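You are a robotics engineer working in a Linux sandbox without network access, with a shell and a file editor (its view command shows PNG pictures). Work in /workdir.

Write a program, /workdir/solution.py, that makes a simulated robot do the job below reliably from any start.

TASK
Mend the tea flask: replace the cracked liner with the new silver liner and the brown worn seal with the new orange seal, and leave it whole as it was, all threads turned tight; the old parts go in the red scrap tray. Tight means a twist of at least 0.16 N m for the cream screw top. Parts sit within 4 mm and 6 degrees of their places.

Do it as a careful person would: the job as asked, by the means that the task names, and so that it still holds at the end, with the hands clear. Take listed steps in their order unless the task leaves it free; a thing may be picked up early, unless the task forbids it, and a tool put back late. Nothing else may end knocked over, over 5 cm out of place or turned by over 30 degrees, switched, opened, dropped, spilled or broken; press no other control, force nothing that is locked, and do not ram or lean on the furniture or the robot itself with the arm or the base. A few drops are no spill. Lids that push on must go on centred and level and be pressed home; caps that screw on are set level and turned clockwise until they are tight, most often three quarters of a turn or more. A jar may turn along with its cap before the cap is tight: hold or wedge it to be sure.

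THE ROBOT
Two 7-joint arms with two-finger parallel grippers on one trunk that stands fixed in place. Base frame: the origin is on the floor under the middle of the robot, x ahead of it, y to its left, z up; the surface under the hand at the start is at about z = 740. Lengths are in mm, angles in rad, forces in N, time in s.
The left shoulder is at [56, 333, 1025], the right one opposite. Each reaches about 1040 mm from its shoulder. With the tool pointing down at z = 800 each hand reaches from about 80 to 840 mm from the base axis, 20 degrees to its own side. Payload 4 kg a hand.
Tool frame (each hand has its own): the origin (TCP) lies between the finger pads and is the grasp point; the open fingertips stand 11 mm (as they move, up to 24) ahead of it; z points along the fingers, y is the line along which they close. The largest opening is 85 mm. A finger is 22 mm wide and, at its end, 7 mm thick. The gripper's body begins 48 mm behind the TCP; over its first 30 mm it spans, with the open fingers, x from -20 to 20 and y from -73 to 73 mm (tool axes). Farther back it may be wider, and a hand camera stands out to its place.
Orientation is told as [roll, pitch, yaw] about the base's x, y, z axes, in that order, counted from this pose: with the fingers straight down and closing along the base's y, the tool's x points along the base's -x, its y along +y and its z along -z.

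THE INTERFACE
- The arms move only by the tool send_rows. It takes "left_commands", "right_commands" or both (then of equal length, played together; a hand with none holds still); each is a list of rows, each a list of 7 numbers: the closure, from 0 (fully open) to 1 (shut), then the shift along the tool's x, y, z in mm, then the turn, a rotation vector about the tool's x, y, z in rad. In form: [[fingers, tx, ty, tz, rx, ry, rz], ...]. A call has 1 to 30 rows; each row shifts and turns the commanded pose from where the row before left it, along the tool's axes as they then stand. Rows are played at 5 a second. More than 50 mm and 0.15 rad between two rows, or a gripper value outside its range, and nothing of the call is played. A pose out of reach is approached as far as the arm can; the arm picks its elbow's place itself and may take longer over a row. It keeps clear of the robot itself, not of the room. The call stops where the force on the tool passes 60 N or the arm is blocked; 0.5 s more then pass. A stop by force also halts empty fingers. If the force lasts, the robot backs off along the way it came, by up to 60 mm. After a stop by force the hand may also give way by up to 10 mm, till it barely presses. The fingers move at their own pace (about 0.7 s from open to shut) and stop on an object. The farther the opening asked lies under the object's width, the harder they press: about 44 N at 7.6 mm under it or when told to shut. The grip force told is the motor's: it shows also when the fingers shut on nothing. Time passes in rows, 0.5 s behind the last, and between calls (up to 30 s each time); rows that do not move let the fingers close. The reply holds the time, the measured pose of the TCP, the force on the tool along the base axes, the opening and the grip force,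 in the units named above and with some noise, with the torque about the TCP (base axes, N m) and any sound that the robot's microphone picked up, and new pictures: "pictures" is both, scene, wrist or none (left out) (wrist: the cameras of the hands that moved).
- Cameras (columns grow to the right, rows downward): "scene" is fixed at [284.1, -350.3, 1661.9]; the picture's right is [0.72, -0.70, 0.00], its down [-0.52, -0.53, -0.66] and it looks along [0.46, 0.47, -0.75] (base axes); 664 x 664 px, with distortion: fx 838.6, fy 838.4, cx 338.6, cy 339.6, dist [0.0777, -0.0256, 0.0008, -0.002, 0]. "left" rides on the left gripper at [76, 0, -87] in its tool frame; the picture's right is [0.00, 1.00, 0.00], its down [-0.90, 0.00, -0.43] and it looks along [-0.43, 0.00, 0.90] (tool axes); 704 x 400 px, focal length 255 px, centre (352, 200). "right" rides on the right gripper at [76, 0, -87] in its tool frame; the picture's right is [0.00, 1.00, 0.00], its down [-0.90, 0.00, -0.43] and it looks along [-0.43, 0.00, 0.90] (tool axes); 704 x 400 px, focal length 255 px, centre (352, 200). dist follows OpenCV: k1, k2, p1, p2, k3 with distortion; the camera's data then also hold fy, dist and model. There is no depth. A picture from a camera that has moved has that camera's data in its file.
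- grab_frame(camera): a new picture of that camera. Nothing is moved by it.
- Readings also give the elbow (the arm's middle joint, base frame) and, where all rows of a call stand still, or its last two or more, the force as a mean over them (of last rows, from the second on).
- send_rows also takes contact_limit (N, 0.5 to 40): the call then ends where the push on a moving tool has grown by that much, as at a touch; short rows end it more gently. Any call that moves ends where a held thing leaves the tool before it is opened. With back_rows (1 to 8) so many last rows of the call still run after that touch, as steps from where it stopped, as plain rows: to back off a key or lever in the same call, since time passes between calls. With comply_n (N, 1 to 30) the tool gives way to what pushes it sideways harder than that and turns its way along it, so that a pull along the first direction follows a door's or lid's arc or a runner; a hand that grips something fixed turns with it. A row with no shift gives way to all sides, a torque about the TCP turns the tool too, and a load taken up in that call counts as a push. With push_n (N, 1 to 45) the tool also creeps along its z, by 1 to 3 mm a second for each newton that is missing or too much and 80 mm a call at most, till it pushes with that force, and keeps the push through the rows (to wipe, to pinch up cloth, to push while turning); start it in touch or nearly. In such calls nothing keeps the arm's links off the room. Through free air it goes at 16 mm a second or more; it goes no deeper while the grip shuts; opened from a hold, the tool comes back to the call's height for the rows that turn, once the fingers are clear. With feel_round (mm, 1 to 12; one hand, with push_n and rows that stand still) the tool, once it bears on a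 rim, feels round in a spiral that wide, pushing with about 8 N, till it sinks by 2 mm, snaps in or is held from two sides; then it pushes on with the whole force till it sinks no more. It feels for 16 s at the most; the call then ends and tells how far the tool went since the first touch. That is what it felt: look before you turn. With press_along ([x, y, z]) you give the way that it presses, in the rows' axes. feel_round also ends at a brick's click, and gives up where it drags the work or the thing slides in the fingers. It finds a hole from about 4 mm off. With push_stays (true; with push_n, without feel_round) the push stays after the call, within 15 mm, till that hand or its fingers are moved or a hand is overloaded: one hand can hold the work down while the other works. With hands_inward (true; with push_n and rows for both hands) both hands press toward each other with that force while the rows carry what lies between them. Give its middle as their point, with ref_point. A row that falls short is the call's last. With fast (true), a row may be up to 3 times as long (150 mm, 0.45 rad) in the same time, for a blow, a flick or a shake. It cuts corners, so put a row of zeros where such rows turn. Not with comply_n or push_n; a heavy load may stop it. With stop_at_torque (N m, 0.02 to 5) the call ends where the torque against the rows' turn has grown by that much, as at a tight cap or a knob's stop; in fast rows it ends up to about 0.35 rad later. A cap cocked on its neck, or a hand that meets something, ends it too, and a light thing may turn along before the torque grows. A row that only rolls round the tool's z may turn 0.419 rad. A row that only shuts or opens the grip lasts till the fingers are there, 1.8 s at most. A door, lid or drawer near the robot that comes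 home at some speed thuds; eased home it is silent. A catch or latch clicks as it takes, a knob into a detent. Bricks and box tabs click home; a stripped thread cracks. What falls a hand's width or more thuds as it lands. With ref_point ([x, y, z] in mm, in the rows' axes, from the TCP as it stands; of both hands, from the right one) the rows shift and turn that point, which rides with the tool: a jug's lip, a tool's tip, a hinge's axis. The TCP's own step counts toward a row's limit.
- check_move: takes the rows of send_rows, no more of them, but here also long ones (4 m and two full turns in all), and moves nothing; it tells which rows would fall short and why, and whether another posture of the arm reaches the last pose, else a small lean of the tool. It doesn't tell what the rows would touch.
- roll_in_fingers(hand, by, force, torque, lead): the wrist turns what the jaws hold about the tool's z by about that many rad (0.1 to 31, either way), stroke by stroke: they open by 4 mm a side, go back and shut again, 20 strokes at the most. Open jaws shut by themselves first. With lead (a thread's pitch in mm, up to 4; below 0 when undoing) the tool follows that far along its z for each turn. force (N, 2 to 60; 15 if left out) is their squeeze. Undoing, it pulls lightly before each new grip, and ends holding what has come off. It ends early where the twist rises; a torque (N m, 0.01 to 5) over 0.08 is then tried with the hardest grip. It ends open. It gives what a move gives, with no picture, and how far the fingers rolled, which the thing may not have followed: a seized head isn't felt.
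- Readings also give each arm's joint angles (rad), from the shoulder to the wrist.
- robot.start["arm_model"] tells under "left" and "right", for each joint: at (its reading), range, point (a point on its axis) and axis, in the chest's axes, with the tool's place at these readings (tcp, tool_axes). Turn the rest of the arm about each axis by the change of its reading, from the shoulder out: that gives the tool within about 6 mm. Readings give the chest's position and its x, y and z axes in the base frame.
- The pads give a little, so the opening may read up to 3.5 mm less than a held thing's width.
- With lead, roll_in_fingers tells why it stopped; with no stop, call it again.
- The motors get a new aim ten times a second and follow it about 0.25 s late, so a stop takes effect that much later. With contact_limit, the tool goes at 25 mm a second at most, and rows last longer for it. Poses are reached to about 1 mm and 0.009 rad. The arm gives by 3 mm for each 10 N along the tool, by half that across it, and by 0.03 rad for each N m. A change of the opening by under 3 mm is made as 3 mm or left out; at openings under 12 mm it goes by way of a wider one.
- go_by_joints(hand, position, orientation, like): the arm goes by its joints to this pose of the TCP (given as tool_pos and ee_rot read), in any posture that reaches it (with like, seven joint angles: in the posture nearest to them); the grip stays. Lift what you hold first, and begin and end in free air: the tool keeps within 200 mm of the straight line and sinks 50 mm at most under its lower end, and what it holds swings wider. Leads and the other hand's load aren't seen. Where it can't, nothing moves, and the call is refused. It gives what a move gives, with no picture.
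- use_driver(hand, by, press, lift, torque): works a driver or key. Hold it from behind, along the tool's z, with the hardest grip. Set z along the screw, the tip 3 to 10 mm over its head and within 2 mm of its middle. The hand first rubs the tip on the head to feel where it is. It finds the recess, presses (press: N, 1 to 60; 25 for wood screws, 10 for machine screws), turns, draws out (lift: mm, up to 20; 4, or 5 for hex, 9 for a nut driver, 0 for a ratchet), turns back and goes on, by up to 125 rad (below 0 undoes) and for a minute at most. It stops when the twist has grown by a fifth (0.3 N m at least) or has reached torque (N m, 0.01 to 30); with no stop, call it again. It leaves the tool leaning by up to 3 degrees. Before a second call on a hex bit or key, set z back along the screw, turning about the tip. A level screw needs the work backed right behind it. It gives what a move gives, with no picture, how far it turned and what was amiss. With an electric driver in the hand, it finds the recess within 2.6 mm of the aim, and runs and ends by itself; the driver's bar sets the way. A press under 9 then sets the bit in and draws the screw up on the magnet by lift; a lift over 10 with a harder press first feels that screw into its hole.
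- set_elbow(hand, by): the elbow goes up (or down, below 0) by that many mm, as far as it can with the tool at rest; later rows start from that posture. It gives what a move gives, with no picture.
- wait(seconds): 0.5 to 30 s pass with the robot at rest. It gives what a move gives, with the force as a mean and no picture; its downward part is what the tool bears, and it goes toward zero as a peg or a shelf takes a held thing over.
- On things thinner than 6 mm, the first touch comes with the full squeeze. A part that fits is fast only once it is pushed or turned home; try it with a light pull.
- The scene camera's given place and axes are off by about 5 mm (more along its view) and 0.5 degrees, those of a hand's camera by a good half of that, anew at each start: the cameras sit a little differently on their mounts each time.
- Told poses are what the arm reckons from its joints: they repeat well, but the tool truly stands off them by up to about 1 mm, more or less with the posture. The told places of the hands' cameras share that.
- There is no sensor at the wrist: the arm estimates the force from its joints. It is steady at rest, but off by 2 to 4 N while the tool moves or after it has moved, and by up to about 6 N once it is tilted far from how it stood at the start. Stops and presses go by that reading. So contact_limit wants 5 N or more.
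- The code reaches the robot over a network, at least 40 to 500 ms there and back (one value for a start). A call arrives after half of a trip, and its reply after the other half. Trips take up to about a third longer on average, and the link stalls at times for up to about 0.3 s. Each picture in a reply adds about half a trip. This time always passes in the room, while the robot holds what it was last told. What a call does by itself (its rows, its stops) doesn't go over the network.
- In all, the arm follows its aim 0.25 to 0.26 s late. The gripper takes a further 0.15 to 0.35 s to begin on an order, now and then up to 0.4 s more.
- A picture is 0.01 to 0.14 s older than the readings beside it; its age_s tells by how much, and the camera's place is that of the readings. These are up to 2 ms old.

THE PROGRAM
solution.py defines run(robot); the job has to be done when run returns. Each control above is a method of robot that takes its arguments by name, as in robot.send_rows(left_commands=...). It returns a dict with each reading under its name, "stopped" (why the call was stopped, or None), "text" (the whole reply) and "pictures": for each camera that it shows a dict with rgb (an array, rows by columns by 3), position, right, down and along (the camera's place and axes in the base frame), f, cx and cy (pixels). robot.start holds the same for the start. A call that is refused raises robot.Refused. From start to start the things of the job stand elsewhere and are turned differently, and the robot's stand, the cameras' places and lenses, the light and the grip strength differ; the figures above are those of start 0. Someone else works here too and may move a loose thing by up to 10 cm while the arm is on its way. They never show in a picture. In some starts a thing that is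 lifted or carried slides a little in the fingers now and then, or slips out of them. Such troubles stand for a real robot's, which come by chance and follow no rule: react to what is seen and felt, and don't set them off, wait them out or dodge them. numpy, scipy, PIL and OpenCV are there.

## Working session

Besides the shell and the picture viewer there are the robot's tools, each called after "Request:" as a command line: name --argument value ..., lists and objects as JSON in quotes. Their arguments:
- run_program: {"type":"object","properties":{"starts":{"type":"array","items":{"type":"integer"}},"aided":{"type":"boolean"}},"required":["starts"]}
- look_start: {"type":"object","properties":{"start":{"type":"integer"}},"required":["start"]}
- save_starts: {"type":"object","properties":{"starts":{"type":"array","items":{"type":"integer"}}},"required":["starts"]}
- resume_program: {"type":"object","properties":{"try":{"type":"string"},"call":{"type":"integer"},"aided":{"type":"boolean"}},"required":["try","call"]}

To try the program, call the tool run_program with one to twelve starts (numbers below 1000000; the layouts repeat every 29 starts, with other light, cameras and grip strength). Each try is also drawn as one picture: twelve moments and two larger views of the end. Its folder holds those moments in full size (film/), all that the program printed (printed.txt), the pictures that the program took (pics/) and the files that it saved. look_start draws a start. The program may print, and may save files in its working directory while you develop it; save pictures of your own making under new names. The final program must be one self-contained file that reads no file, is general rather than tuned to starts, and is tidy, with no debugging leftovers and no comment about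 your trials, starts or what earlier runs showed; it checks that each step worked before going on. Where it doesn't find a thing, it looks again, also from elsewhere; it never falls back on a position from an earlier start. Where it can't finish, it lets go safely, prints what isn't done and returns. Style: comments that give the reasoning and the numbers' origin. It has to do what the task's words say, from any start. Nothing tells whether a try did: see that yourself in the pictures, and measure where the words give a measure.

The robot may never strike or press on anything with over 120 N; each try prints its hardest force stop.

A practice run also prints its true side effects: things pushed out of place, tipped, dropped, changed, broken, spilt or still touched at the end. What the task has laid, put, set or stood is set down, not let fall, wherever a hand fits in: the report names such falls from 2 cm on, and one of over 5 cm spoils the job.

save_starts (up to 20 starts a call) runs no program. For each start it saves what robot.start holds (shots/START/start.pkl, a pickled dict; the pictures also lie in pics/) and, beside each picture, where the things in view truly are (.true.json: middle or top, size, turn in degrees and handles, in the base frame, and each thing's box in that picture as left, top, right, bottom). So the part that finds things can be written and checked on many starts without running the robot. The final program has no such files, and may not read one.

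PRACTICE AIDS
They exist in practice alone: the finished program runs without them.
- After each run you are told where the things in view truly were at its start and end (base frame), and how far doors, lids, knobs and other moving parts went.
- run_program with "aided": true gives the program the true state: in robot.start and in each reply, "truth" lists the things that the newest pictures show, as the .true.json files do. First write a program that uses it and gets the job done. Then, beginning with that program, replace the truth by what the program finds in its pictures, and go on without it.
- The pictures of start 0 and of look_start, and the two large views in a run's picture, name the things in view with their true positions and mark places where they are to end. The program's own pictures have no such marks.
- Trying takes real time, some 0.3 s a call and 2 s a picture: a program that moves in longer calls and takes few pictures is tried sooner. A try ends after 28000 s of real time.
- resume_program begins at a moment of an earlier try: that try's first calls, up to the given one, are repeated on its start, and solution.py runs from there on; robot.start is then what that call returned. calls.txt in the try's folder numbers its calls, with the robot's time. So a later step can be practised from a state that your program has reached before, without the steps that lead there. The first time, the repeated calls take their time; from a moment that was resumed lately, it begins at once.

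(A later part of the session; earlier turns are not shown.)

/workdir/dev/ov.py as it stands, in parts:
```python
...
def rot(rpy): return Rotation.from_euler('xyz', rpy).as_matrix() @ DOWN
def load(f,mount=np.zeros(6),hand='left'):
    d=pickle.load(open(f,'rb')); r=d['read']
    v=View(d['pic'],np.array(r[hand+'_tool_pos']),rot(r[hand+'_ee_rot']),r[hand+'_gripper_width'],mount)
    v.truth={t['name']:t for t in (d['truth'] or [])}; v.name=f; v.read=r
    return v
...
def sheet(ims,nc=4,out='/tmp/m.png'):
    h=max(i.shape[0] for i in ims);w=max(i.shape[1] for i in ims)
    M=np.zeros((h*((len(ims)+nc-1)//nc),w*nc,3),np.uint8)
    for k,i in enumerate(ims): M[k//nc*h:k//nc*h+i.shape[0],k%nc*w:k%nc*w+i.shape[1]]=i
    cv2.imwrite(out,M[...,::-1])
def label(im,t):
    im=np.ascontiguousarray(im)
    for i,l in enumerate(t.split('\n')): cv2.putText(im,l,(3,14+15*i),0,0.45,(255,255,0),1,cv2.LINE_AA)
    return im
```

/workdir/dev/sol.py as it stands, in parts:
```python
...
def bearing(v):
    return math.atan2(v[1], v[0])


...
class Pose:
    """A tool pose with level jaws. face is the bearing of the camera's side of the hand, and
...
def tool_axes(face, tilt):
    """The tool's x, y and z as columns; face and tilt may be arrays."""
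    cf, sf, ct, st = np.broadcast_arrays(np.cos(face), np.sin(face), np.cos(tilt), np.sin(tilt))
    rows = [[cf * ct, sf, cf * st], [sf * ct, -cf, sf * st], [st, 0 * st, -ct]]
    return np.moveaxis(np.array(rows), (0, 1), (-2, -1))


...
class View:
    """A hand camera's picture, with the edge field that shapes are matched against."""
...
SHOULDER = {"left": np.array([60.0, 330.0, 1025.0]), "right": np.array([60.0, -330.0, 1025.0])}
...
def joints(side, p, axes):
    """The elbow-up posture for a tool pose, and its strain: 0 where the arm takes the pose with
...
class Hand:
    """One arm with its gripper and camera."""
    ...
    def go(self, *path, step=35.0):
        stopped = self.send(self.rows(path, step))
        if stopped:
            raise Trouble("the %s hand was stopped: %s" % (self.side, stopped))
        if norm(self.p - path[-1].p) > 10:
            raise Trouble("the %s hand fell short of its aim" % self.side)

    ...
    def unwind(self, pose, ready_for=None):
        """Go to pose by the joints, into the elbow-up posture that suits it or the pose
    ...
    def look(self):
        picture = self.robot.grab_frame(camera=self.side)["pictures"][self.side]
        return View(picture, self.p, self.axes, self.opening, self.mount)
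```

```bash
cd /workdir; cat src/s4_hand.py; cat dev/build.py dev/rec.py dev/t_survey.py dev/ov.py dev/layouts.py
```

```text
# ---------------------------------------------------------------- arms

# From robot.start["arm_model"]: the shoulders, the links, and the limits of the wrist's joints.
SHOULDER = {"left": np.array([60.0, 330.0, 1025.0]), "right": np.array([60.0, -330.0, 1025.0])}
UPPER_ARM, FOREARM, WRIST_TO_TCP = 421.0, 314.0, 309.5
FOLDED, STRETCHED = 260.0, 722.0     # shoulder to wrist, some 15 mm inside the elbow's range
WRIST_BEND, WRIST_ROLL = 2.04, 3.05


def joints(side, p, axes):
    """The elbow-up posture for a tool pose, and its strain: 0 where the arm takes the pose with
    ease, 1 at the border of what it can do. Of the wrist's two ways it takes the easier."""
    wrist = p - WRIST_TO_TCP * axes[..., 2] - SHOULDER[side]
    span = np.linalg.norm(wrist, axis=-1)
    d = np.clip(span, FOLDED, STRETCHED)
    swing = np.arctan2(wrist[..., 1], wrist[..., 0])
    elbow = np.arccos((d * d - UPPER_ARM ** 2 - FOREARM ** 2) / (2 * UPPER_ARM * FOREARM))
    lift = np.arccos(wrist[..., 2] / span) - np.arcsin(FOREARM * np.sin(elbow) / d)
    forearm = tool_axes(swing, math.pi - lift - elbow) * (-1, -1, 1)
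    m = np.swapaxes(forearm, -1, -2) @ (axes * (-1, -1, 1))
    sense = 1 if side == "left" else -1
    first, last = np.arctan2(m[..., 1, 2], m[..., 0, 2]), np.arctan2(m[..., 2, 1], -m[..., 2, 0])
    bend = np.arccos(np.clip(m[..., 2, 2], -1, 1))
    flip = np.maximum(np.abs(first) + 0.3, np.abs(last)) > math.pi - np.minimum(np.abs(first) - 0.3, np.abs(last))
    first, last = wrap(first + math.pi * flip), wrap(last + math.pi * flip)
    posture = np.stack([-sense * swing, lift, 0 * swing, elbow, sense * first,
                        np.where(flip, -bend, bend), sense * last], axis=-1)
    # The rolls strain less than their limit says: the arm eases them by swinging its elbow.
    strain = np.max([(span - STRETCHED) / 60 + 1, (FOLDED - span) / 60 + 1, (bend - WRIST_BEND) / 0.4 + 1.1,
                     (np.maximum(np.abs(first), np.abs(last)) - WRIST_ROLL) / 1.2 + 0.9, 0 * span], axis=0)
    return posture, strain


class Hand:
    """One arm with its gripper and camera."""

    def __init__(self, robot, side):
        self.robot, self.side = robot, side
        self.reading = robot.start
        self.closure = 1 - min(self.opening / 85, 1)
        self.face = bearing(self.axes[:, 0])
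        self.mount = np.zeros(6)

    @property
    def p(self):
        return np.array(self.reading[self.side + "_tool_pos"], float)

    @property
    def axes(self):
        return Rotation.from_euler("xyz", self.reading[self.side + "_ee_rot"]).as_matrix() @ DOWN

    @property
    def opening(self):
        return self.reading[self.side + "_gripper_width"]

    @property
    def pose(self):
        """The measured pose, its face counted on from the last one asked for."""
        axes = self.axes
        face = self.face + wrap(bearing(axes[:, 1]) + math.pi / 2 - self.face)
        return Pose(self.p, face, math.atan2(axes[2, 0], -axes[2, 2]))

    def send(self, rows, **options):
        """Play rows, 30 to a call. Returns why the robot stopped them, if it did."""
        for i in range(0, len(rows), 30):
            batch = [[self.closure, *map(float, row)] for row in rows[i:i + 30]]
            self.reading = self.robot.send_rows(**{self.side + "_commands": batch}, **options)
            stopped = self.reading["stopped"]
            if stopped and "left the tool" in stopped:
                raise Slipped(stopped)
            if stopped:
                return stopped
        return None

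    def rows(self, path, step):
        """Rows from the measured pose through the poses of path, and one at rest to settle."""
        p, axes, rows = self.p, self.axes, []
        for pose in path:
            turn = Rotation.from_matrix(axes.T @ pose.axes).as_rotvec()
            count = max(1, math.ceil(norm(pose.p - p) / step), math.ceil(norm(turn) / 0.14))
            for _ in range(count):
                rows.append([*(axes.T @ (pose.p - p) / count), *(turn / count)])
                axes = axes @ Rotation.from_rotvec(turn / count).as_matrix()
            p = pose.p
        self.face = path[-1].face
        return rows + [[0.0] * 6]

    def go(self, *path, step=35.0):
        stopped = self.send(self.rows(path, step))
        if stopped:
            raise Trouble("the %s hand was stopped: %s" % (self.side, stopped))
        if norm(self.p - path[-1].p) > 10:
            raise Trouble("the %s hand fell short of its aim" % self.side)

    def trim(self, pose):
        """Take out the millimetre that a move leaves."""
        for _ in range(3):
            if norm(self.p - pose.p) < 0.45 and np.abs(self.axes - pose.axes).max() < 0.006:
                break
            self.go(pose)

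    def feel(self, pose, step=5.0, limit=6.0):
        """Move toward pose till something is touched; True if so. The force reading wanders by
        up to 4 N, so a touch counts only when a second push gets no farther."""
        while self.send(self.rows([pose], step), contact_limit=limit):
            touch = self.p
            if not self.send(self.rows([pose], min(step, 2.5)), contact_limit=limit):
                break
            if norm(self.p - touch) < 1.5:
                return True
        return False

    def jaws(self, opening):
        self.closure = 1 - min(opening / 85, 1)
        self.send([[0.0] * 6])

    def unwind(self, pose, ready_for=None):
        """Go to pose by the joints, into the elbow-up posture that suits it or the pose
        ready_for. Both ends must be in free air."""
        model = ready_for or pose
        like = joints(self.side, model.p, model.axes)[0]
        orientation = Rotation.from_matrix(pose.axes @ DOWN).as_euler("xyz")
        self.reading = self.robot.go_by_joints(hand=self.side, position=pose.p.tolist(),
                                               orientation=orientation.tolist(), like=like.tolist())
        self.face = pose.face

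    def look(self):
        picture = self.robot.grab_frame(camera=self.side)["pictures"][self.side]
        return View(picture, self.p, self.axes, self.opening, self.mount)
import sys,glob
parts=sorted(glob.glob('/workdir/src/s*.py'))
s=''.join(open(p).read() for p in parts)
open('/workdir/dev/sol.py','w').write(s)
if len(sys.argv)>1:
    for extra in sys.argv[1:]:
        if extra!='final': s+='\n\n'+open(extra).read()
    open('/workdir/solution.py','w').write(s)
# ---- development only: record every call and reply
import pickle as _pk, traceback as _tb
def _pack(rep):
    r=dict(rep)
    if r.get('pictures'):
        r['pictures']={k:dict(v,rgb=cv2.imencode('.png',v['rgb'])[1]) for k,v in r['pictures'].items()}
    return r
class _Rec:
    def __init__(s,robot):
        s._r=robot; s.start=robot.start; s.Refused=robot.Refused; s.log=[('start',{},_pack(robot.start))]; s.truth={}; s.time=0; s._note(robot.start)
    def _note(s,rep):
        s.time=rep.get('time',s.time)
        for t in rep.get('truth') or []: s.truth[t['name']]=t
    def __getattr__(s,name):
        f=getattr(s._r,name)
        def call(**kw):
            try: rep=f(**kw)
            except s.Refused as e:
                s.log.append((name,kw,e)); print('   REFUSED',name,e); raise
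            s.log.append((name,kw,_pack(rep))); s._note(rep)
            for ln in rep['text'].split('\n'):
                if 'heard' in ln or 'out of reach' in ln or 'left the tool' in ln or 'passe' in ln or 'blocked' in ln: print('   [%d %.0fs] %s'%(len(s.log)-1,s.time,ln[:150]))
            return rep
        return call
_run=run
def run(robot):
    global REC
    REC=_Rec(robot)
    try: _run(REC)
    except Exception: _tb.print_exc(file=__import__('sys').stdout)
    finally: _pk.dump(REC.log,open('log.pkl','wb'))
def run(robot):
    L,R=Hand(robot,'left'),Hand(robot,'right')
    R.go(Pose(np.array([380,-360,1130.]),R.face))
    R.unwind(Pose(np.array([420,-330,1080.]),math.pi/2,1.2),Pose(np.array([420,0,805.]),math.pi/2,1.2))
    print(R.reading['time'],R.reading['right_joint angles'])
    L.unwind(Pose(np.array([540,560,1110.]),0,0.45)); print(L.reading['time'],L.reading['left_joint angles'],L.pose)
    L.look()
    for p in ((560,280,1110.),(520,-20,1110.)):
        L.go(Pose(np.array(p),0,0.45),step=48); L.look(); print(L.reading['time'],L.pose)
    c=np.array(robot.truth['teal flask cup']['centre']); d=c-SHOULDER['left']; az=bearing(d)
    p=SHOULDER['left']+heading(az)*min(norm(d[:2]),590); p[2]=1045
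    for f in (-1.6,1.6):
        P=Pose(p,az+f); L.go(P,step=48); print(L.p-p); L.trim(P); print(L.reading['time'],L.p-p,L.reading['left_joint angles']); L.look()
    c[2]=1035
    P=Pose(c,az,0.3); L.go(P); print(L.p-c); L.trim(P); print(L.reading['time'],L.p-c,L.reading['left_joint angles']); L.look()
import sys,pickle,glob
sys.path.insert(0,'/workdir/dev')
from sol import *
np.set_printoptions(precision=2,suppress=True,linewidth=170)
def rot(rpy): return Rotation.from_euler('xyz', rpy).as_matrix() @ DOWN
def load(f,mount=np.zeros(6),hand='left'):
    d=pickle.load(open(f,'rb')); r=d['read']
    v=View(d['pic'],np.array(r[hand+'_tool_pos']),rot(r[hand+'_ee_rot']),r[hand+'_gripper_width'],mount)
    v.truth={t['name']:t for t in (d['truth'] or [])}; v.name=f; v.read=r
    return v
def crop(v,centre,rad,S=None,pts=None,size=420,gain=None,mask=True):
    c=v.project(np.array(centre,float)); d=(np.array(centre)-v.eye)@v.axes[2]; R=max(20,rad*v.f/d)
    S=size/(2*R)
    M=np.array([[S,0,size/2-S*c[0]],[0,S,size/2-S*c[1]]])
    im=cv2.warpAffine(v.rgb,M,(size,size),flags=cv2.INTER_CUBIC)
    im=np.clip((im/255.)**0.7*(gain or 1.15)*255,0,255).astype(np.uint8)
    if mask:
        m=cv2.warpAffine(v.open.astype(np.uint8),M,(size,size),flags=cv2.INTER_NEAREST); e=cv2.morphologyEx(m,cv2.MORPH_GRADIENT,np.ones((2,2)))>0; im[e]=(0,90,255)
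    if pts is not None:
        for p in v.project(pts)@M[:,:2].T+M[:,2]: cv2.circle(im,(int(p[0]*16),int(p[1]*16)),14,(255,0,0),-1,cv2.LINE_AA,4)
    return im
def sheet(ims,nc=4,out='/tmp/m.png'):
    h=max(i.shape[0] for i in ims);w=max(i.shape[1] for i in ims)
    M=np.zeros((h*((len(ims)+nc-1)//nc),w*nc,3),np.uint8)
    for k,i in enumerate(ims): M[k//nc*h:k//nc*h+i.shape[0],k%nc*w:k%nc*w+i.shape[1]]=i
    cv2.imwrite(out,M[...,::-1])
def label(im,t):
    im=np.ascontiguousarray(im)
    for i,l in enumerate(t.split('\n')): cv2.putText(im,l,(3,14+15*i),0,0.45,(255,255,0),1,cv2.LINE_AA)
    return im
import json,glob,numpy as np,cv2,math,pickle
def layout(k):
    T={}
    for f in glob.glob(f'/workdir/shots/{k}/pics/*.true.json'):
        for t in json.load(open(f))['things']: T[t['name']]=t
    return T
if __name__=='__main__':
    S=0.28
    tiles=[]
    for k in range(29):
        T=layout(k); im=np.full((200,330,3),255,np.uint8)
        def P(x,y): return (int((750-y)*S),int((950-x)*S))
        for n,t in T.items():
            c=t.get('centre',t.get('top')); a=math.radians(t['yaw']); s=t['size']
            col={'scrap':(0,0,255),'new orange seal':(0,140,255),'new silver liner':(120,120,120)}.get(n,(120,120,0))
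            if n in('scrap','teal tea flask') or t.get('tilt',0)>10:
                pts=[P(c[0]+math.cos(a)*i*s[0]/2-math.sin(a)*j*s[1]/2,c[1]+math.sin(a)*i*s[0]/2+math.cos(a)*j*s[1]/2) for i,j in((1,1),(1,-1),(-1,-1),(-1,1))]
                cv2.polylines(im,[np.array(pts)],True,col,1)
            else: cv2.circle(im,P(*c[:2]),int(s[0]/2*S),col,1)
        cv2.circle(im,P(420,80),3,(0,0,0),-1)
        cv2.line(im,P(290,750),P(290,-400),(0,0,0))
        cv2.putText(im,str(k),(3,15),0,0.5,(0,0,0)); cv2.rectangle(im,(0,0),(329,199),(0,0,0))
        tiles.append(im)
        f=T.get('teal flask cup');l=T.get('new silver liner');se=T.get('new orange seal');tr=T.get('scrap')
        st=pickle.load(open(f'/workdir/shots/{k}/start.pkl','rb'))
        print(k,f and f['centre'][:2],T.get('teal tea flask',{}).get('yaw'),'L',l and (l['centre'],l['tilt'],l['yaw'],l['size']),'S',se and se['centre'],'T',tr and (tr['top'],tr['yaw']),sorted(set(T)-{'teal flask cup','new silver liner','new orange seal','scrap','teal tea flask','cream screw top'}), st['left_tool_pos'],st['right_tool_pos'])
    tiles.append(np.full((200,330,3),255,np.uint8))
    M=np.vstack([np.hstack(tiles[i*5:i*5+5]) for i in range(6)])
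    cv2.imwrite('/tmp/lay.png',M)
```

```bash
cd /workdir; python3 dev/layouts.py | cut -c1-330; cat dev/cal1.py | head -80; ls runs/025_start1 runs/025_start1/pics
```

```text
0 [668.0, 260.0] -89.0 L ([636.0, 442.0, 829.0], 0, 170.0, [76.0, 76.0, 160.0]) S [703.0, 546.0, 756.0] T ([699.0, -73.0, 753.0], -92.0) [] [431.5, 330.4, 1122.8] [375.0, -27.9, 1095.2]
1 [672.0, 29.0] -95.0 L ([642.0, 198.0, 829.0], 0, 149.0, [76.0, 76.0, 160.0]) S [613.0, 302.0, 756.0] T ([687.0, -203.0, 753.0], -90.0) [] [439.7, 136.7, 1137.3] [343.0, -154.0, 1185.1]
2 [689.0, 371.0] -100.0 L ([555.0, 404.0, 829.0], 0, 47.0, [76.0, 76.0, 160.0]) S [505.0, 618.0, 756.0] T ([634.0, -14.0, 753.0], -90.0) ['red scrap tray'] [334.4, 314.9, 1187.4] [376.2, -4.6, 1094.6]
3 [592.0, 120.0] -40.0 L ([375.0, 359.0, 777.0], 90, 90.0, [76.0, 76.0, 160.0]) S [682.0, 299.0, 756.0] T ([616.0, -232.0, 753.0], -90.0) [] [298.7, 585.9, 1167.6] [341.9, -156.0, 1164.4]
4 [629.0, 34.0] -43.0 L ([647.0, 314.0, 829.0], 0, -143.0, [76.0, 76.0, 160.0]) S [677.0, 183.0, 756.0] T ([654.0, -193.0, 753.0], -90.0) [] [360.1, 108.9, 1184.4] [348.0, -143.1, 1208.3]
5 [672.0, 277.0] -65.0 L ([757.0, 464.0, 829.0], 0, -121.0, [76.0, 76.0, 160.0]) S [643.0, 478.0, 756.0] T ([691.0, 35.0, 753.0], -124.0) [] [391.0, 378.0, 1147.7] [458.9, -27.4, 1146.3]
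6 [664.0, 177.0] -49.0 L ([712.0, 350.0, 829.0], 0, 55.0, [76.0, 76.0, 160.0]) S [712.0, 503.0, 756.0] T ([655.0, -185.0, 753.0], -90.0) [] [386.8, 249.4, 1120.8] [366.2, -85.4, 1169.1]
7 [701.0, 216.0] -50.0 L ([484.0, 454.0, 777.0], 90, 95.0, [76.0, 76.0, 160.0]) S [758.0, 425.0, 756.0] T ([727.0, -144.0, 753.0], -92.0) [] [371.8, 269.1, 1165.2] [365.8, -88.4, 1174.7]
8 [609.0, 190.0] -113.0 L ([592.0, 629.0, 829.0], 0, -81.0, [76.0, 76.0, 160.0]) S [644.0, 501.0, 756.0] T ([613.0, -69.0, 753.0], -94.0) ['red scrap tray'] [395.2, 235.8, 1140.5] [374.0, -45.1, 1133.5]
9 [607.0, 425.0] -125.0 L ([396.0, 595.0, 778.0], 90, -88.0, [76.0, 76.0, 160.0]) S [632.0, 597.0, 756.0] T ([671.0, 193.0, 753.0], 78.0) ['red scrap tray'] [360.7, 541.7, 1118.2] [452.5, 83.3, 1095.2]
10 [597.0, 176.0] -117.0 L ([593.0, 357.0, 829.0], 0, -57.0, [76.0, 76.0, 160.0]) S [588.0, 472.0, 756.0] T ([656.0, -117.0, 753.0], -91.0) [] [315.3, 206.8, 1221.9] [368.0, -77.3, 1178.1]
11 [655.0, 186.0] -71.0 L ([625.0, 360.0, 829.0], 0, -14.0, [76.0, 76.0, 160.0]) S [533.0, 344.0, 756.0] T ([717.0, -226.0, 753.0], -85.0) [] [395.6, 232.9, 1182.8] [446.7, -107.4, 1120.6]
12 [602.0, 197.0] -98.0 L ([717.0, 460.0, 829.0], 0, -176.0, [76.0, 76.0, 160.0]) S [613.0, 357.0, 756.0] T ([660.0, -186.0, 753.0], -90.0) [] [359.9, 286.3, 1153.9] [362.3, -102.3, 1156.5]
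13 [709.0, 409.0] -54.0 L ([772.0, 611.0, 829.0], 0, -140.0, [76.0, 76.0, 160.0]) S [589.0, 490.0, 756.0] T ([640.0, -52.0, 753.0], -97.0) [] [335.7, 426.4, 1175.3] [375.5, 13.8, 1224.4]
14 [675.0, 101.0] -103.0 L ([765.0, 330.0, 829.0], 0, 2.0, [76.0, 76.0, 160.0]) S [659.0, 432.0, 756.0] T ([752.0, -145.0, 753.0], -89.0) [] [399.5, 227.8, 1135.5] [343.1, -154.8, 1172.3]
15 [643.0, 361.0] -66.0 L ([729.0, 569.0, 829.0], 0, 176.0, [76.0, 76.0, 160.0]) S [629.0, 548.0, 756.0] T ([609.0, -98.0, 753.0], -95.0) ['red scrap tray'] [407.1, 359.8, 1119.9] [375.7, -19.6, 1128.0]
16 [710.0, 150.0] -96.0 L ([640.0, 293.0, 829.0], 0, 72.0, [76.0, 76.0, 160.0]) S [738.0, 274.0, 756.0] T ([705.0, -103.0, 753.0], -90.0) ['red scrap tray'] [387.6, 247.0, 1186.8] [432.2, -154.9, 1095.0]
17 [683.0, 256.0] -91.0 L ([605.0, 419.0, 829.0], 0, -79.0, [76.0, 76.0, 160.0]) S [729.0, 422.0, 756.0] T ([646.0, -91.0, 753.0], -91.0) [] [389.7, 244.5, 1141.8] [370.5, -67.2, 1135.2]
18 [597.0, 324.0] -48.0 L ([716.0, 576.0, 829.0], 0, -6.0, [76.0, 76.0, 160.0]) S [604.0, 608.0, 756.0] T ([677.0, -89.0, 753.0], -89.0) [] [416.8, 348.6, 1137.1] [375.6, -23.3, 1095.1]
19 [695.0, 146.0] -109.0 L ([688.0, 292.0, 829.0], 0, 40.0, [76.0, 76.0, 160.0]) S [546.0, 501.0, 756.0] T ([693.0, -80.0, 753.0], -87.0) [] [406.4, 214.9, 1139.1] [369.2, -75.8, 1178.6]
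20 [669.0, 266.0] -53.0 L ([639.0, 512.0, 829.0], 0, -62.0, [76.0, 76.0, 160.0]) S [647.0, 383.0, 756.0] T ([655.0, -85.0, 753.0], -90.0) [] [406.6, 361.7, 1133.7] [367.9, -76.2, 1176.8]
21 [581.0, 59.0] -106.0 L ([705.0, 423.0, 829.0], 0, -55.0, [76.0, 76.0, 160.0]) S [664.0, 260.0, 756.0] T ([627.0, -220.0, 753.0], -91.0) ['red scrap tray'] [356.9, 118.6, 1156.8] [413.9, -200.4, 1135.2]
22 [680.0, 296.0] -68.0 L ([784.0, 482.0, 829.0], 0, 150.0, [76.0, 76.0, 160.0]) S [609.0, 462.0, 756.0] T ([746.0, -95.0, 753.0], -89.0) [] [475.6, 401.9, 1128.3] [371.5, -62.7, 1171.1]
23 [571.0, 205.0] -123.0 L ([620.0, 379.0, 829.0], 0, -141.0, [76.0, 76.0, 160.0]) S [438.0, 383.0, 756.0] T ([573.0, -255.0, 753.0], -90.0) [] [365.3, 279.2, 1206.0] [365.3, -90.2, 1139.0]
24 [659.0, 326.0] -108.0 L ([732.0, 557.0, 829.0], 0, 82.0, [76.0, 76.0, 160.0]) S [558.0, 439.0, 756.0] T ([629.0, -87.0, 753.0], -96.0) [] [317.7, 333.3, 1201.4] [375.2, -18.7, 1223.7]
25 [683.0, 344.0] -60.0 L ([743.0, 529.0, 829.0], 0, 172.0, [76.0, 76.0, 160.0]) S [584.0, 523.0, 756.0] T ([678.0, -85.0, 753.0], -93.0) [] [450.2, 417.4, 1126.4] [372.9, -44.1, 1095.4]
26 [621.0, 321.0] -101.0 L ([568.0, 477.0, 829.0], 0, -147.0, [76.0, 76.0, 160.0]) S [727.0, 619.0, 756.0] T ([668.0, -86.0, 753.0], -88.0) [] [376.9, 390.7, 1172.0] [376.1, 10.9, 1095.7]
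27 [652.0, 287.0] -64.0 L ([677.0, 586.0, 829.0], 0, -152.0, [76.0, 76.0, 160.0]) S [562.0, 452.0, 756.0] T ([719.0, -51.0, 753.0], -88.0) [] [423.1, 340.8, 1117.2] [459.5, -4.9, 1144.3]
28 [702.0, 127.0] -66.0 L ([752.0, 313.0, 829.0], 0, -67.0, [76.0, 76.0, 160.0]) S [657.0, 468.0, 756.0] T ([693.0, -89.0, 753.0], -93.0) ['red scrap tray'] [400.7, 226.0, 1140.9] [442.0, -125.7, 1095.7]
import sys; sys.path.insert(0,'/workdir/dev')
from ov import *
import sol,types
def F(n): r,f=n.split('/'); return f'/workdir/runs/{r}_start0/{f}.pkl'
P0=dict(b_r=47,b_h1=106,b_r2=45.5,b_in=41.5,l_r=38,l_h0=10,l_h1=109,l_h2=130,l_n=21,l_in=15.5,c_r=45,c_h0=0.5,c_h1=16,c_n=27.5,c_in=22.5,s_r=25.5,s_in=15,
 t_r=50,t_h1=19,t_h2=39,t_n=33,t_h3=64,t_s=23.5,t_h4=85,st_r=18.5,st_h0=88,st_h=99,u_r=29,u_h1=43,u_r2=27)
K=list(P0)
def mk(v):
    p=types.SimpleNamespace(**dict(zip(K,v))); m=types.SimpleNamespace()
    m.BODY=Shape([[(p.b_r,0),(p.b_r,p.b_h1)],[(p.b_r2,p.b_h1),(p.b_r2,125)]],[(p.b_in,125)])
    m.LINER=Shape([[(p.l_r,p.l_h0),(p.l_r,p.l_h1),(p.l_n,p.l_h2),(p.l_n,160)]],[(p.l_in,160)])
    m.COLLAR=Shape([[(p.c_r,p.c_h0),(p.c_n,p.c_h1),(p.c_n,28)]],[(p.c_in,28)])
    m.SEAL=Shape([[(p.s_r,0),(p.s_r,14)]],[(p.s_in,14)])
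    m.TOP=Shape([[(p.t_r,0),(p.t_r,p.t_h1),(p.t_n,p.t_h2),(p.t_n,p.t_h3)],[(p.t_s,p.t_h3),(p.t_s,p.t_h4)],[(p.st_r,p.st_h0),(p.st_r,p.st_h)]])
    m.CUP=Shape([[(p.u_r,0),(p.u_r,p.u_h1),(p.u_r2,46)]])
    S1=m.BODY.plus(m.LINER,6); S2=S1.plus(m.COLLAR,125); S3=S2.plus(m.SEAL,156); S4=m.BODY.plus(m.TOP,112); S5=S4.plus(m.CUP,175)
    return [('004/a_top',S5,(668,260,749)),('004/a_top2',S5,(668,260,749)),('004/a_side',S5,(668,260,749)),('004/a_side2',S5,(668,260,749)),('006/placed',S5,(420,80,740)),
     ('008/stop_side',S4,(420,80,740)),('008/stop_top',S4,(420,80,740)),('013/d1',S3,(420,80,740)),('013/d3',S3,(420,80,740)),
     ('018/c2',S2,(420,80,740)),('021/c7',S2,(420,80,740)),('018/c7',S1,(420,80,740)),('020/c6',S1,(420,80,740)),
     ('020/c0',m.BODY,(420,80,740)),('020/c0',m.LINER,(640,131,749)),('020/c1',m.LINER,(636,442,749)),('020/c2',m.LINER,(636,442,749)),('020/c6',m.LINER,(640,131,749)),('004/a_side3',m.LINER,(636,442,749)),
     ('018/c6',m.COLLAR,(410,540,740)),('020/c8',m.SEAL,(703,546,749)),('017/c0',m.SEAL,(703,546,749)),('020/c13',m.TOP,(400,301,740)),('020/c2',m.TOP,(400,301,740)),('008/cup_down',m.CUP,(370,419,740))]
v0=np.array([P0[k] for k in K],float); v=v0.copy()
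V=[load(F(n)) for n,_,_ in mk(v)]; N=len(V)
mount=np.load('/workdir/dev/mount0.npy'); sp=np.array([3,3,3,.005,.005,.005]); off=np.zeros((N,2))
for reach in (3,2,2,1.5,1.5,1.2):
    L=mk(v); rows=[];rhs=[];W=[]
    Ld=[mk(v+0.01*d) for d in np.eye(len(K))]
    for i,(vw,(n,s,p)) in enumerate(zip(V,L)):
        vw.remount(mount); q=np.array(p,float)+[*off[i],0]; P,T=s.edges(q,UP,vw.eye,2.0); f,nn,w=vw.snap(P,T,reach)
        e=lambda P:((vw.project(P)-f)*nn).sum(1); e0=e(P); J=np.zeros((len(P),len(K)+6+2*N))
        r=np.hypot(*(P-q)[:,:2].T); h=P[:,2]-q[2]; rad=np.c_[(P-q)[:,:2]/r[:,None],np.zeros(len(P))]
        C=np.array([c for o in s.outlines for c in o]+s.bores)
        d=np.hypot(r[:,None]-C[:,0],h[:,None]-C[:,1]); on=d.min(1)<0.01; idx=d.argmin(1)
        for k in range(len(K)):
            s2=Ld[k][i][1]; C2=np.array([c for o in s2.outlines for c in o]+s2.bores); dC=(C2-C)[idx]
            dr=np.where(on,dC[:,0],s2.radius_at(h)-s.radius_at(h)); dh=np.where(on,dC[:,1],0)
            J[:,k]=(e(P+rad*dr[:,None]+UP*dh[:,None])-e0)/0.01*2
        for k in range(2): J[:,len(K)+6+2*i+k]=(e(P+0.01*np.eye(3)[k])-e0)/0.01*0.2
        for k in range(6):
            vw.remount(mount+0.01*sp*np.eye(6)[k]); J[:,len(K)+k]=(e(P)-e0)/0.01
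        vw.remount(mount); rows.append(J);rhs.append(e0);W.append(w/(1+(e0/(0.4*reach))**2))
    J=np.vstack(rows);e0=np.concatenate(rhs);w=np.concatenate(W)
    cur=np.r_[(v-v0)/2,mount/sp,off.ravel()/0.2]
    st=np.linalg.solve(J.T@(J*w[:,None])+np.eye(J.shape[1]),-J.T@(w*e0)-cur)
    v+=st[:len(K)]*2; mount=mount+st[len(K):len(K)+6]*sp; off+=st[len(K)+6:].reshape(N,2)*0.2
    print(reach,np.sqrt((w*e0**2).sum()/w.sum()),mount[:3],np.degrees(mount[3:]))
print({k:round(float(x),1) for k,x in zip(K,v)}); print(off.T)
np.save('/workdir/dev/mount0.npy',mount)
ims=[]
for vw,(n,s,p),o in zip(V,mk(v),off):
    vw.remount(mount); q=np.array(p,float)+[*o,0]; P,T=s.edges(q,UP,vw.eye,6.0)
    ims.append(label(crop(vw,q+UP*s.height*0.6,max(s.radius*1.35,s.height*0.55),pts=P,size=400),n+' %.2f'%vw.agreement(P,T)[0][0]))
sheet(ims[13:])
runs/025_start1:
calls.txt
film
film.png
log.pkl
pics
printed.txt
solution.py

runs/025_start1/pics:
000_left.json
000_left.png
000_right.json
000_right.png
000_scene.json
000_scene.png
006_left.json
006_left.png
008_left.json
008_left.png
011_left.json
011_left.png
017_left.json
017_left.png
023_left.json
023_left.png
```

View /workdir/start0/pics/000_scene.png

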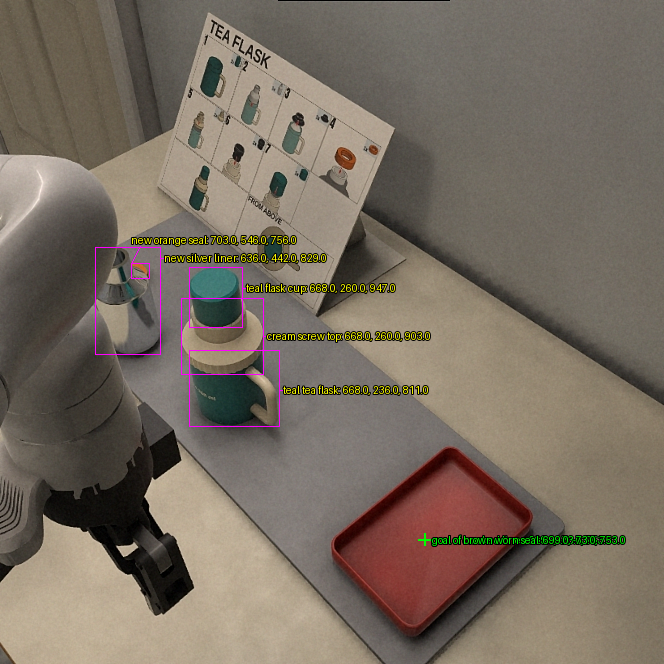

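```bash
cd /workdir; cat > dev/lg.py <<'E'
import sys; sys.path.insert(0,'/workdir/dev')
from ov import *
def loadlog(run):
    d=glob.glob('/workdir/runs/%s*'%run)[0] if '/' not in run else run
    log=pickle.load(open(d+'/log.pkl','rb'))
    for n,kw,r in log:
        if isinstance(r,dict):
            for k,v in (r.get('pictures') or {}).items():
                v['rgb']=cv2.imdecode(v['rgb'],cv2.IMREAD_UNCHANGED)
    return log
def views(log,mount=np.zeros(6),hand='left'):
    out=[];last={};truth={}
    for i,(n,kw,r) in enumerate(log):
        if not isinstance(r,dict): continue
        if hand+'_tool_pos' in r: last=r
        for t in r.get('truth') or []: truth[t['name']]=t
        if hand in (r.get('pictures') or {}):
            v=View(r['pictures'][hand],np.array(last[hand+'_tool_pos']),rot(last[hand+'_ee_rot']),last[hand+'_gripper_width'],mount)
            v.call=i; v.truth=dict(truth); v.read=last; out.append(v)
    return out
if __name__=='__main__':
    vs=views(loadlog(sys.argv[1]))
    sel=[int(a) for a in sys.argv[2:]] or range(len(vs))
    sheet([label(vs[i].rgb,'%d call %d'%(i,vs[i].call)) for i in sel],2)
E
python3 dev/build.py; python3 dev/lg.py 025_start1
```

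```text
(no output)
```

View /tmp/m.png

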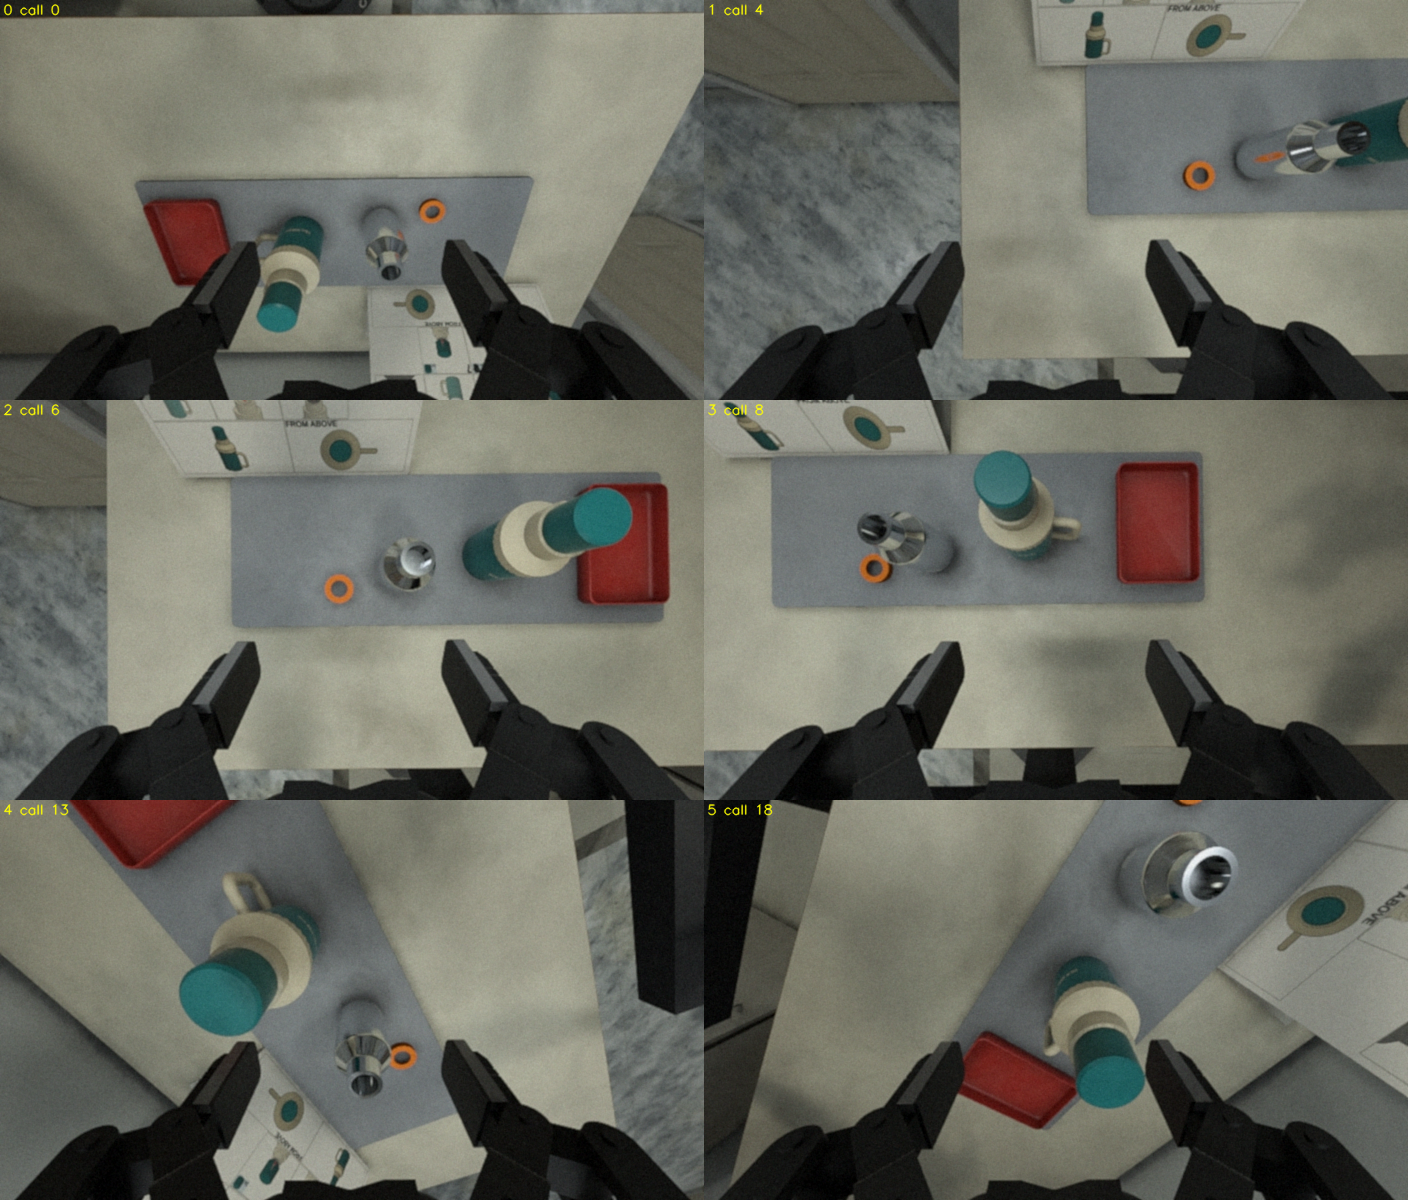

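```bash
cd /workdir; cat > dev/t_survey.py <<'E'
def run(robot):
    L,R=Hand(robot,'left'),Hand(robot,'right')
    R.go(Pose(np.array([380,-360,1130.]),R.face))
    L.unwind(Pose(np.array([540,560,1110.]),0,0.45))
    L.look()
    for p in ((560,280,1110.),(520,-20,1110.)):
        L.go(Pose(np.array(p),0,0.45),step=48); L.look()
    c=np.array(robot.truth['teal flask cup']['centre']); d=c-SHOULDER['left']; az=bearing(d)
    c[2]=1020
    for t in np.arange(0,0.7,0.05):
        if joints('left',c,tool_axes(az,t))[1]<0.6: break
    P=Pose(c,az,t); L.go(P); print(t,L.p-c,L.reading['time'],L.reading['left_joint angles'])
    L.reading=robot.set_elbow(hand='left',by=150); print(L.p-c,L.reading['time'],L.reading['left_joint angles'],L.reading['stopped']); L.look()
E
python3 dev/build.py dev/t_survey.py dev/rec.py; python3 - <<'E'
import pickle,numpy as np,sys
sys.path.insert(0,'/workdir/dev')
from ov import *
for k in range(0,29,3):
    s=pickle.load(open(f'/workdir/shots/{k}/start.pkl','rb')); p=s['pictures']['left']; A=rot(s['left_ee_rot'])
    print(k,p['f'],p['cx'],p['cy'],A.T@(np.array(p['position'])-s['left_tool_pos']),A.T@np.array(p['along']),s['chest position'],list(p.keys())[-3:])
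E
```

```text
0 254.9 352.0 200.0 [ 76.23  -0.23 -86.55] [-0.43 -0.    0.9 ] [-0.0, 0.1, 1024.8] ['cy', 'age_s', 'rgb']
3 254.9 352.0 200.0 [ 76.1  -0.2 -86.4] [-0.43  0.    0.9 ] [-0.0, -0.2, 1024.8] ['cy', 'age_s', 'rgb']
6 254.9 352.0 200.0 [ 76.43  -0.15 -86.15] [-0.43 -0.    0.9 ] [0.2, -0.0, 1024.9] ['cy', 'age_s', 'rgb']
9 254.9 352.0 200.0 [ 76.3    0.13 -86.4 ] [-0.43 -0.    0.9 ] [0.1, -0.1, 1024.9] ['cy', 'age_s', 'rgb']
12 254.9 352.0 200.0 [ 76.2  -0.2 -86.4] [-0.43 -0.    0.9 ] [0.1, -0.0, 1024.8] ['cy', 'age_s', 'rgb']
15 254.9 352.0 200.0 [ 76.3   0.1 -86.3] [-0.43  0.    0.9 ] [-0.1, -0.1, 1024.8] ['cy', 'age_s', 'rgb']
18 254.9 352.0 200.0 [ 76.13   0.2  -86.25] [-0.43 -0.    0.9 ] [0.1, -0.1, 1024.8] ['cy', 'age_s', 'rgb']
21 254.9 352.0 200.0 [ 76.2   0.  -86.5] [-0.43 -0.    0.9 ] [-0.0, -0.1, 1024.9] ['cy', 'age_s', 'rgb']
24 254.9 352.0 200.0 [ 76.34  -0.07 -86.33] [-0.43 -0.    0.9 ] [-0.1, -0.1, 1024.9] ['cy', 'age_s', 'rgb']
27 254.9 352.0 200.0 [ 76.   -0.2 -86.4] [-0.43  0.    0.9 ] [-0.1, 0.1, 1024.9] ['cy', 'age_s', 'rgb']
```

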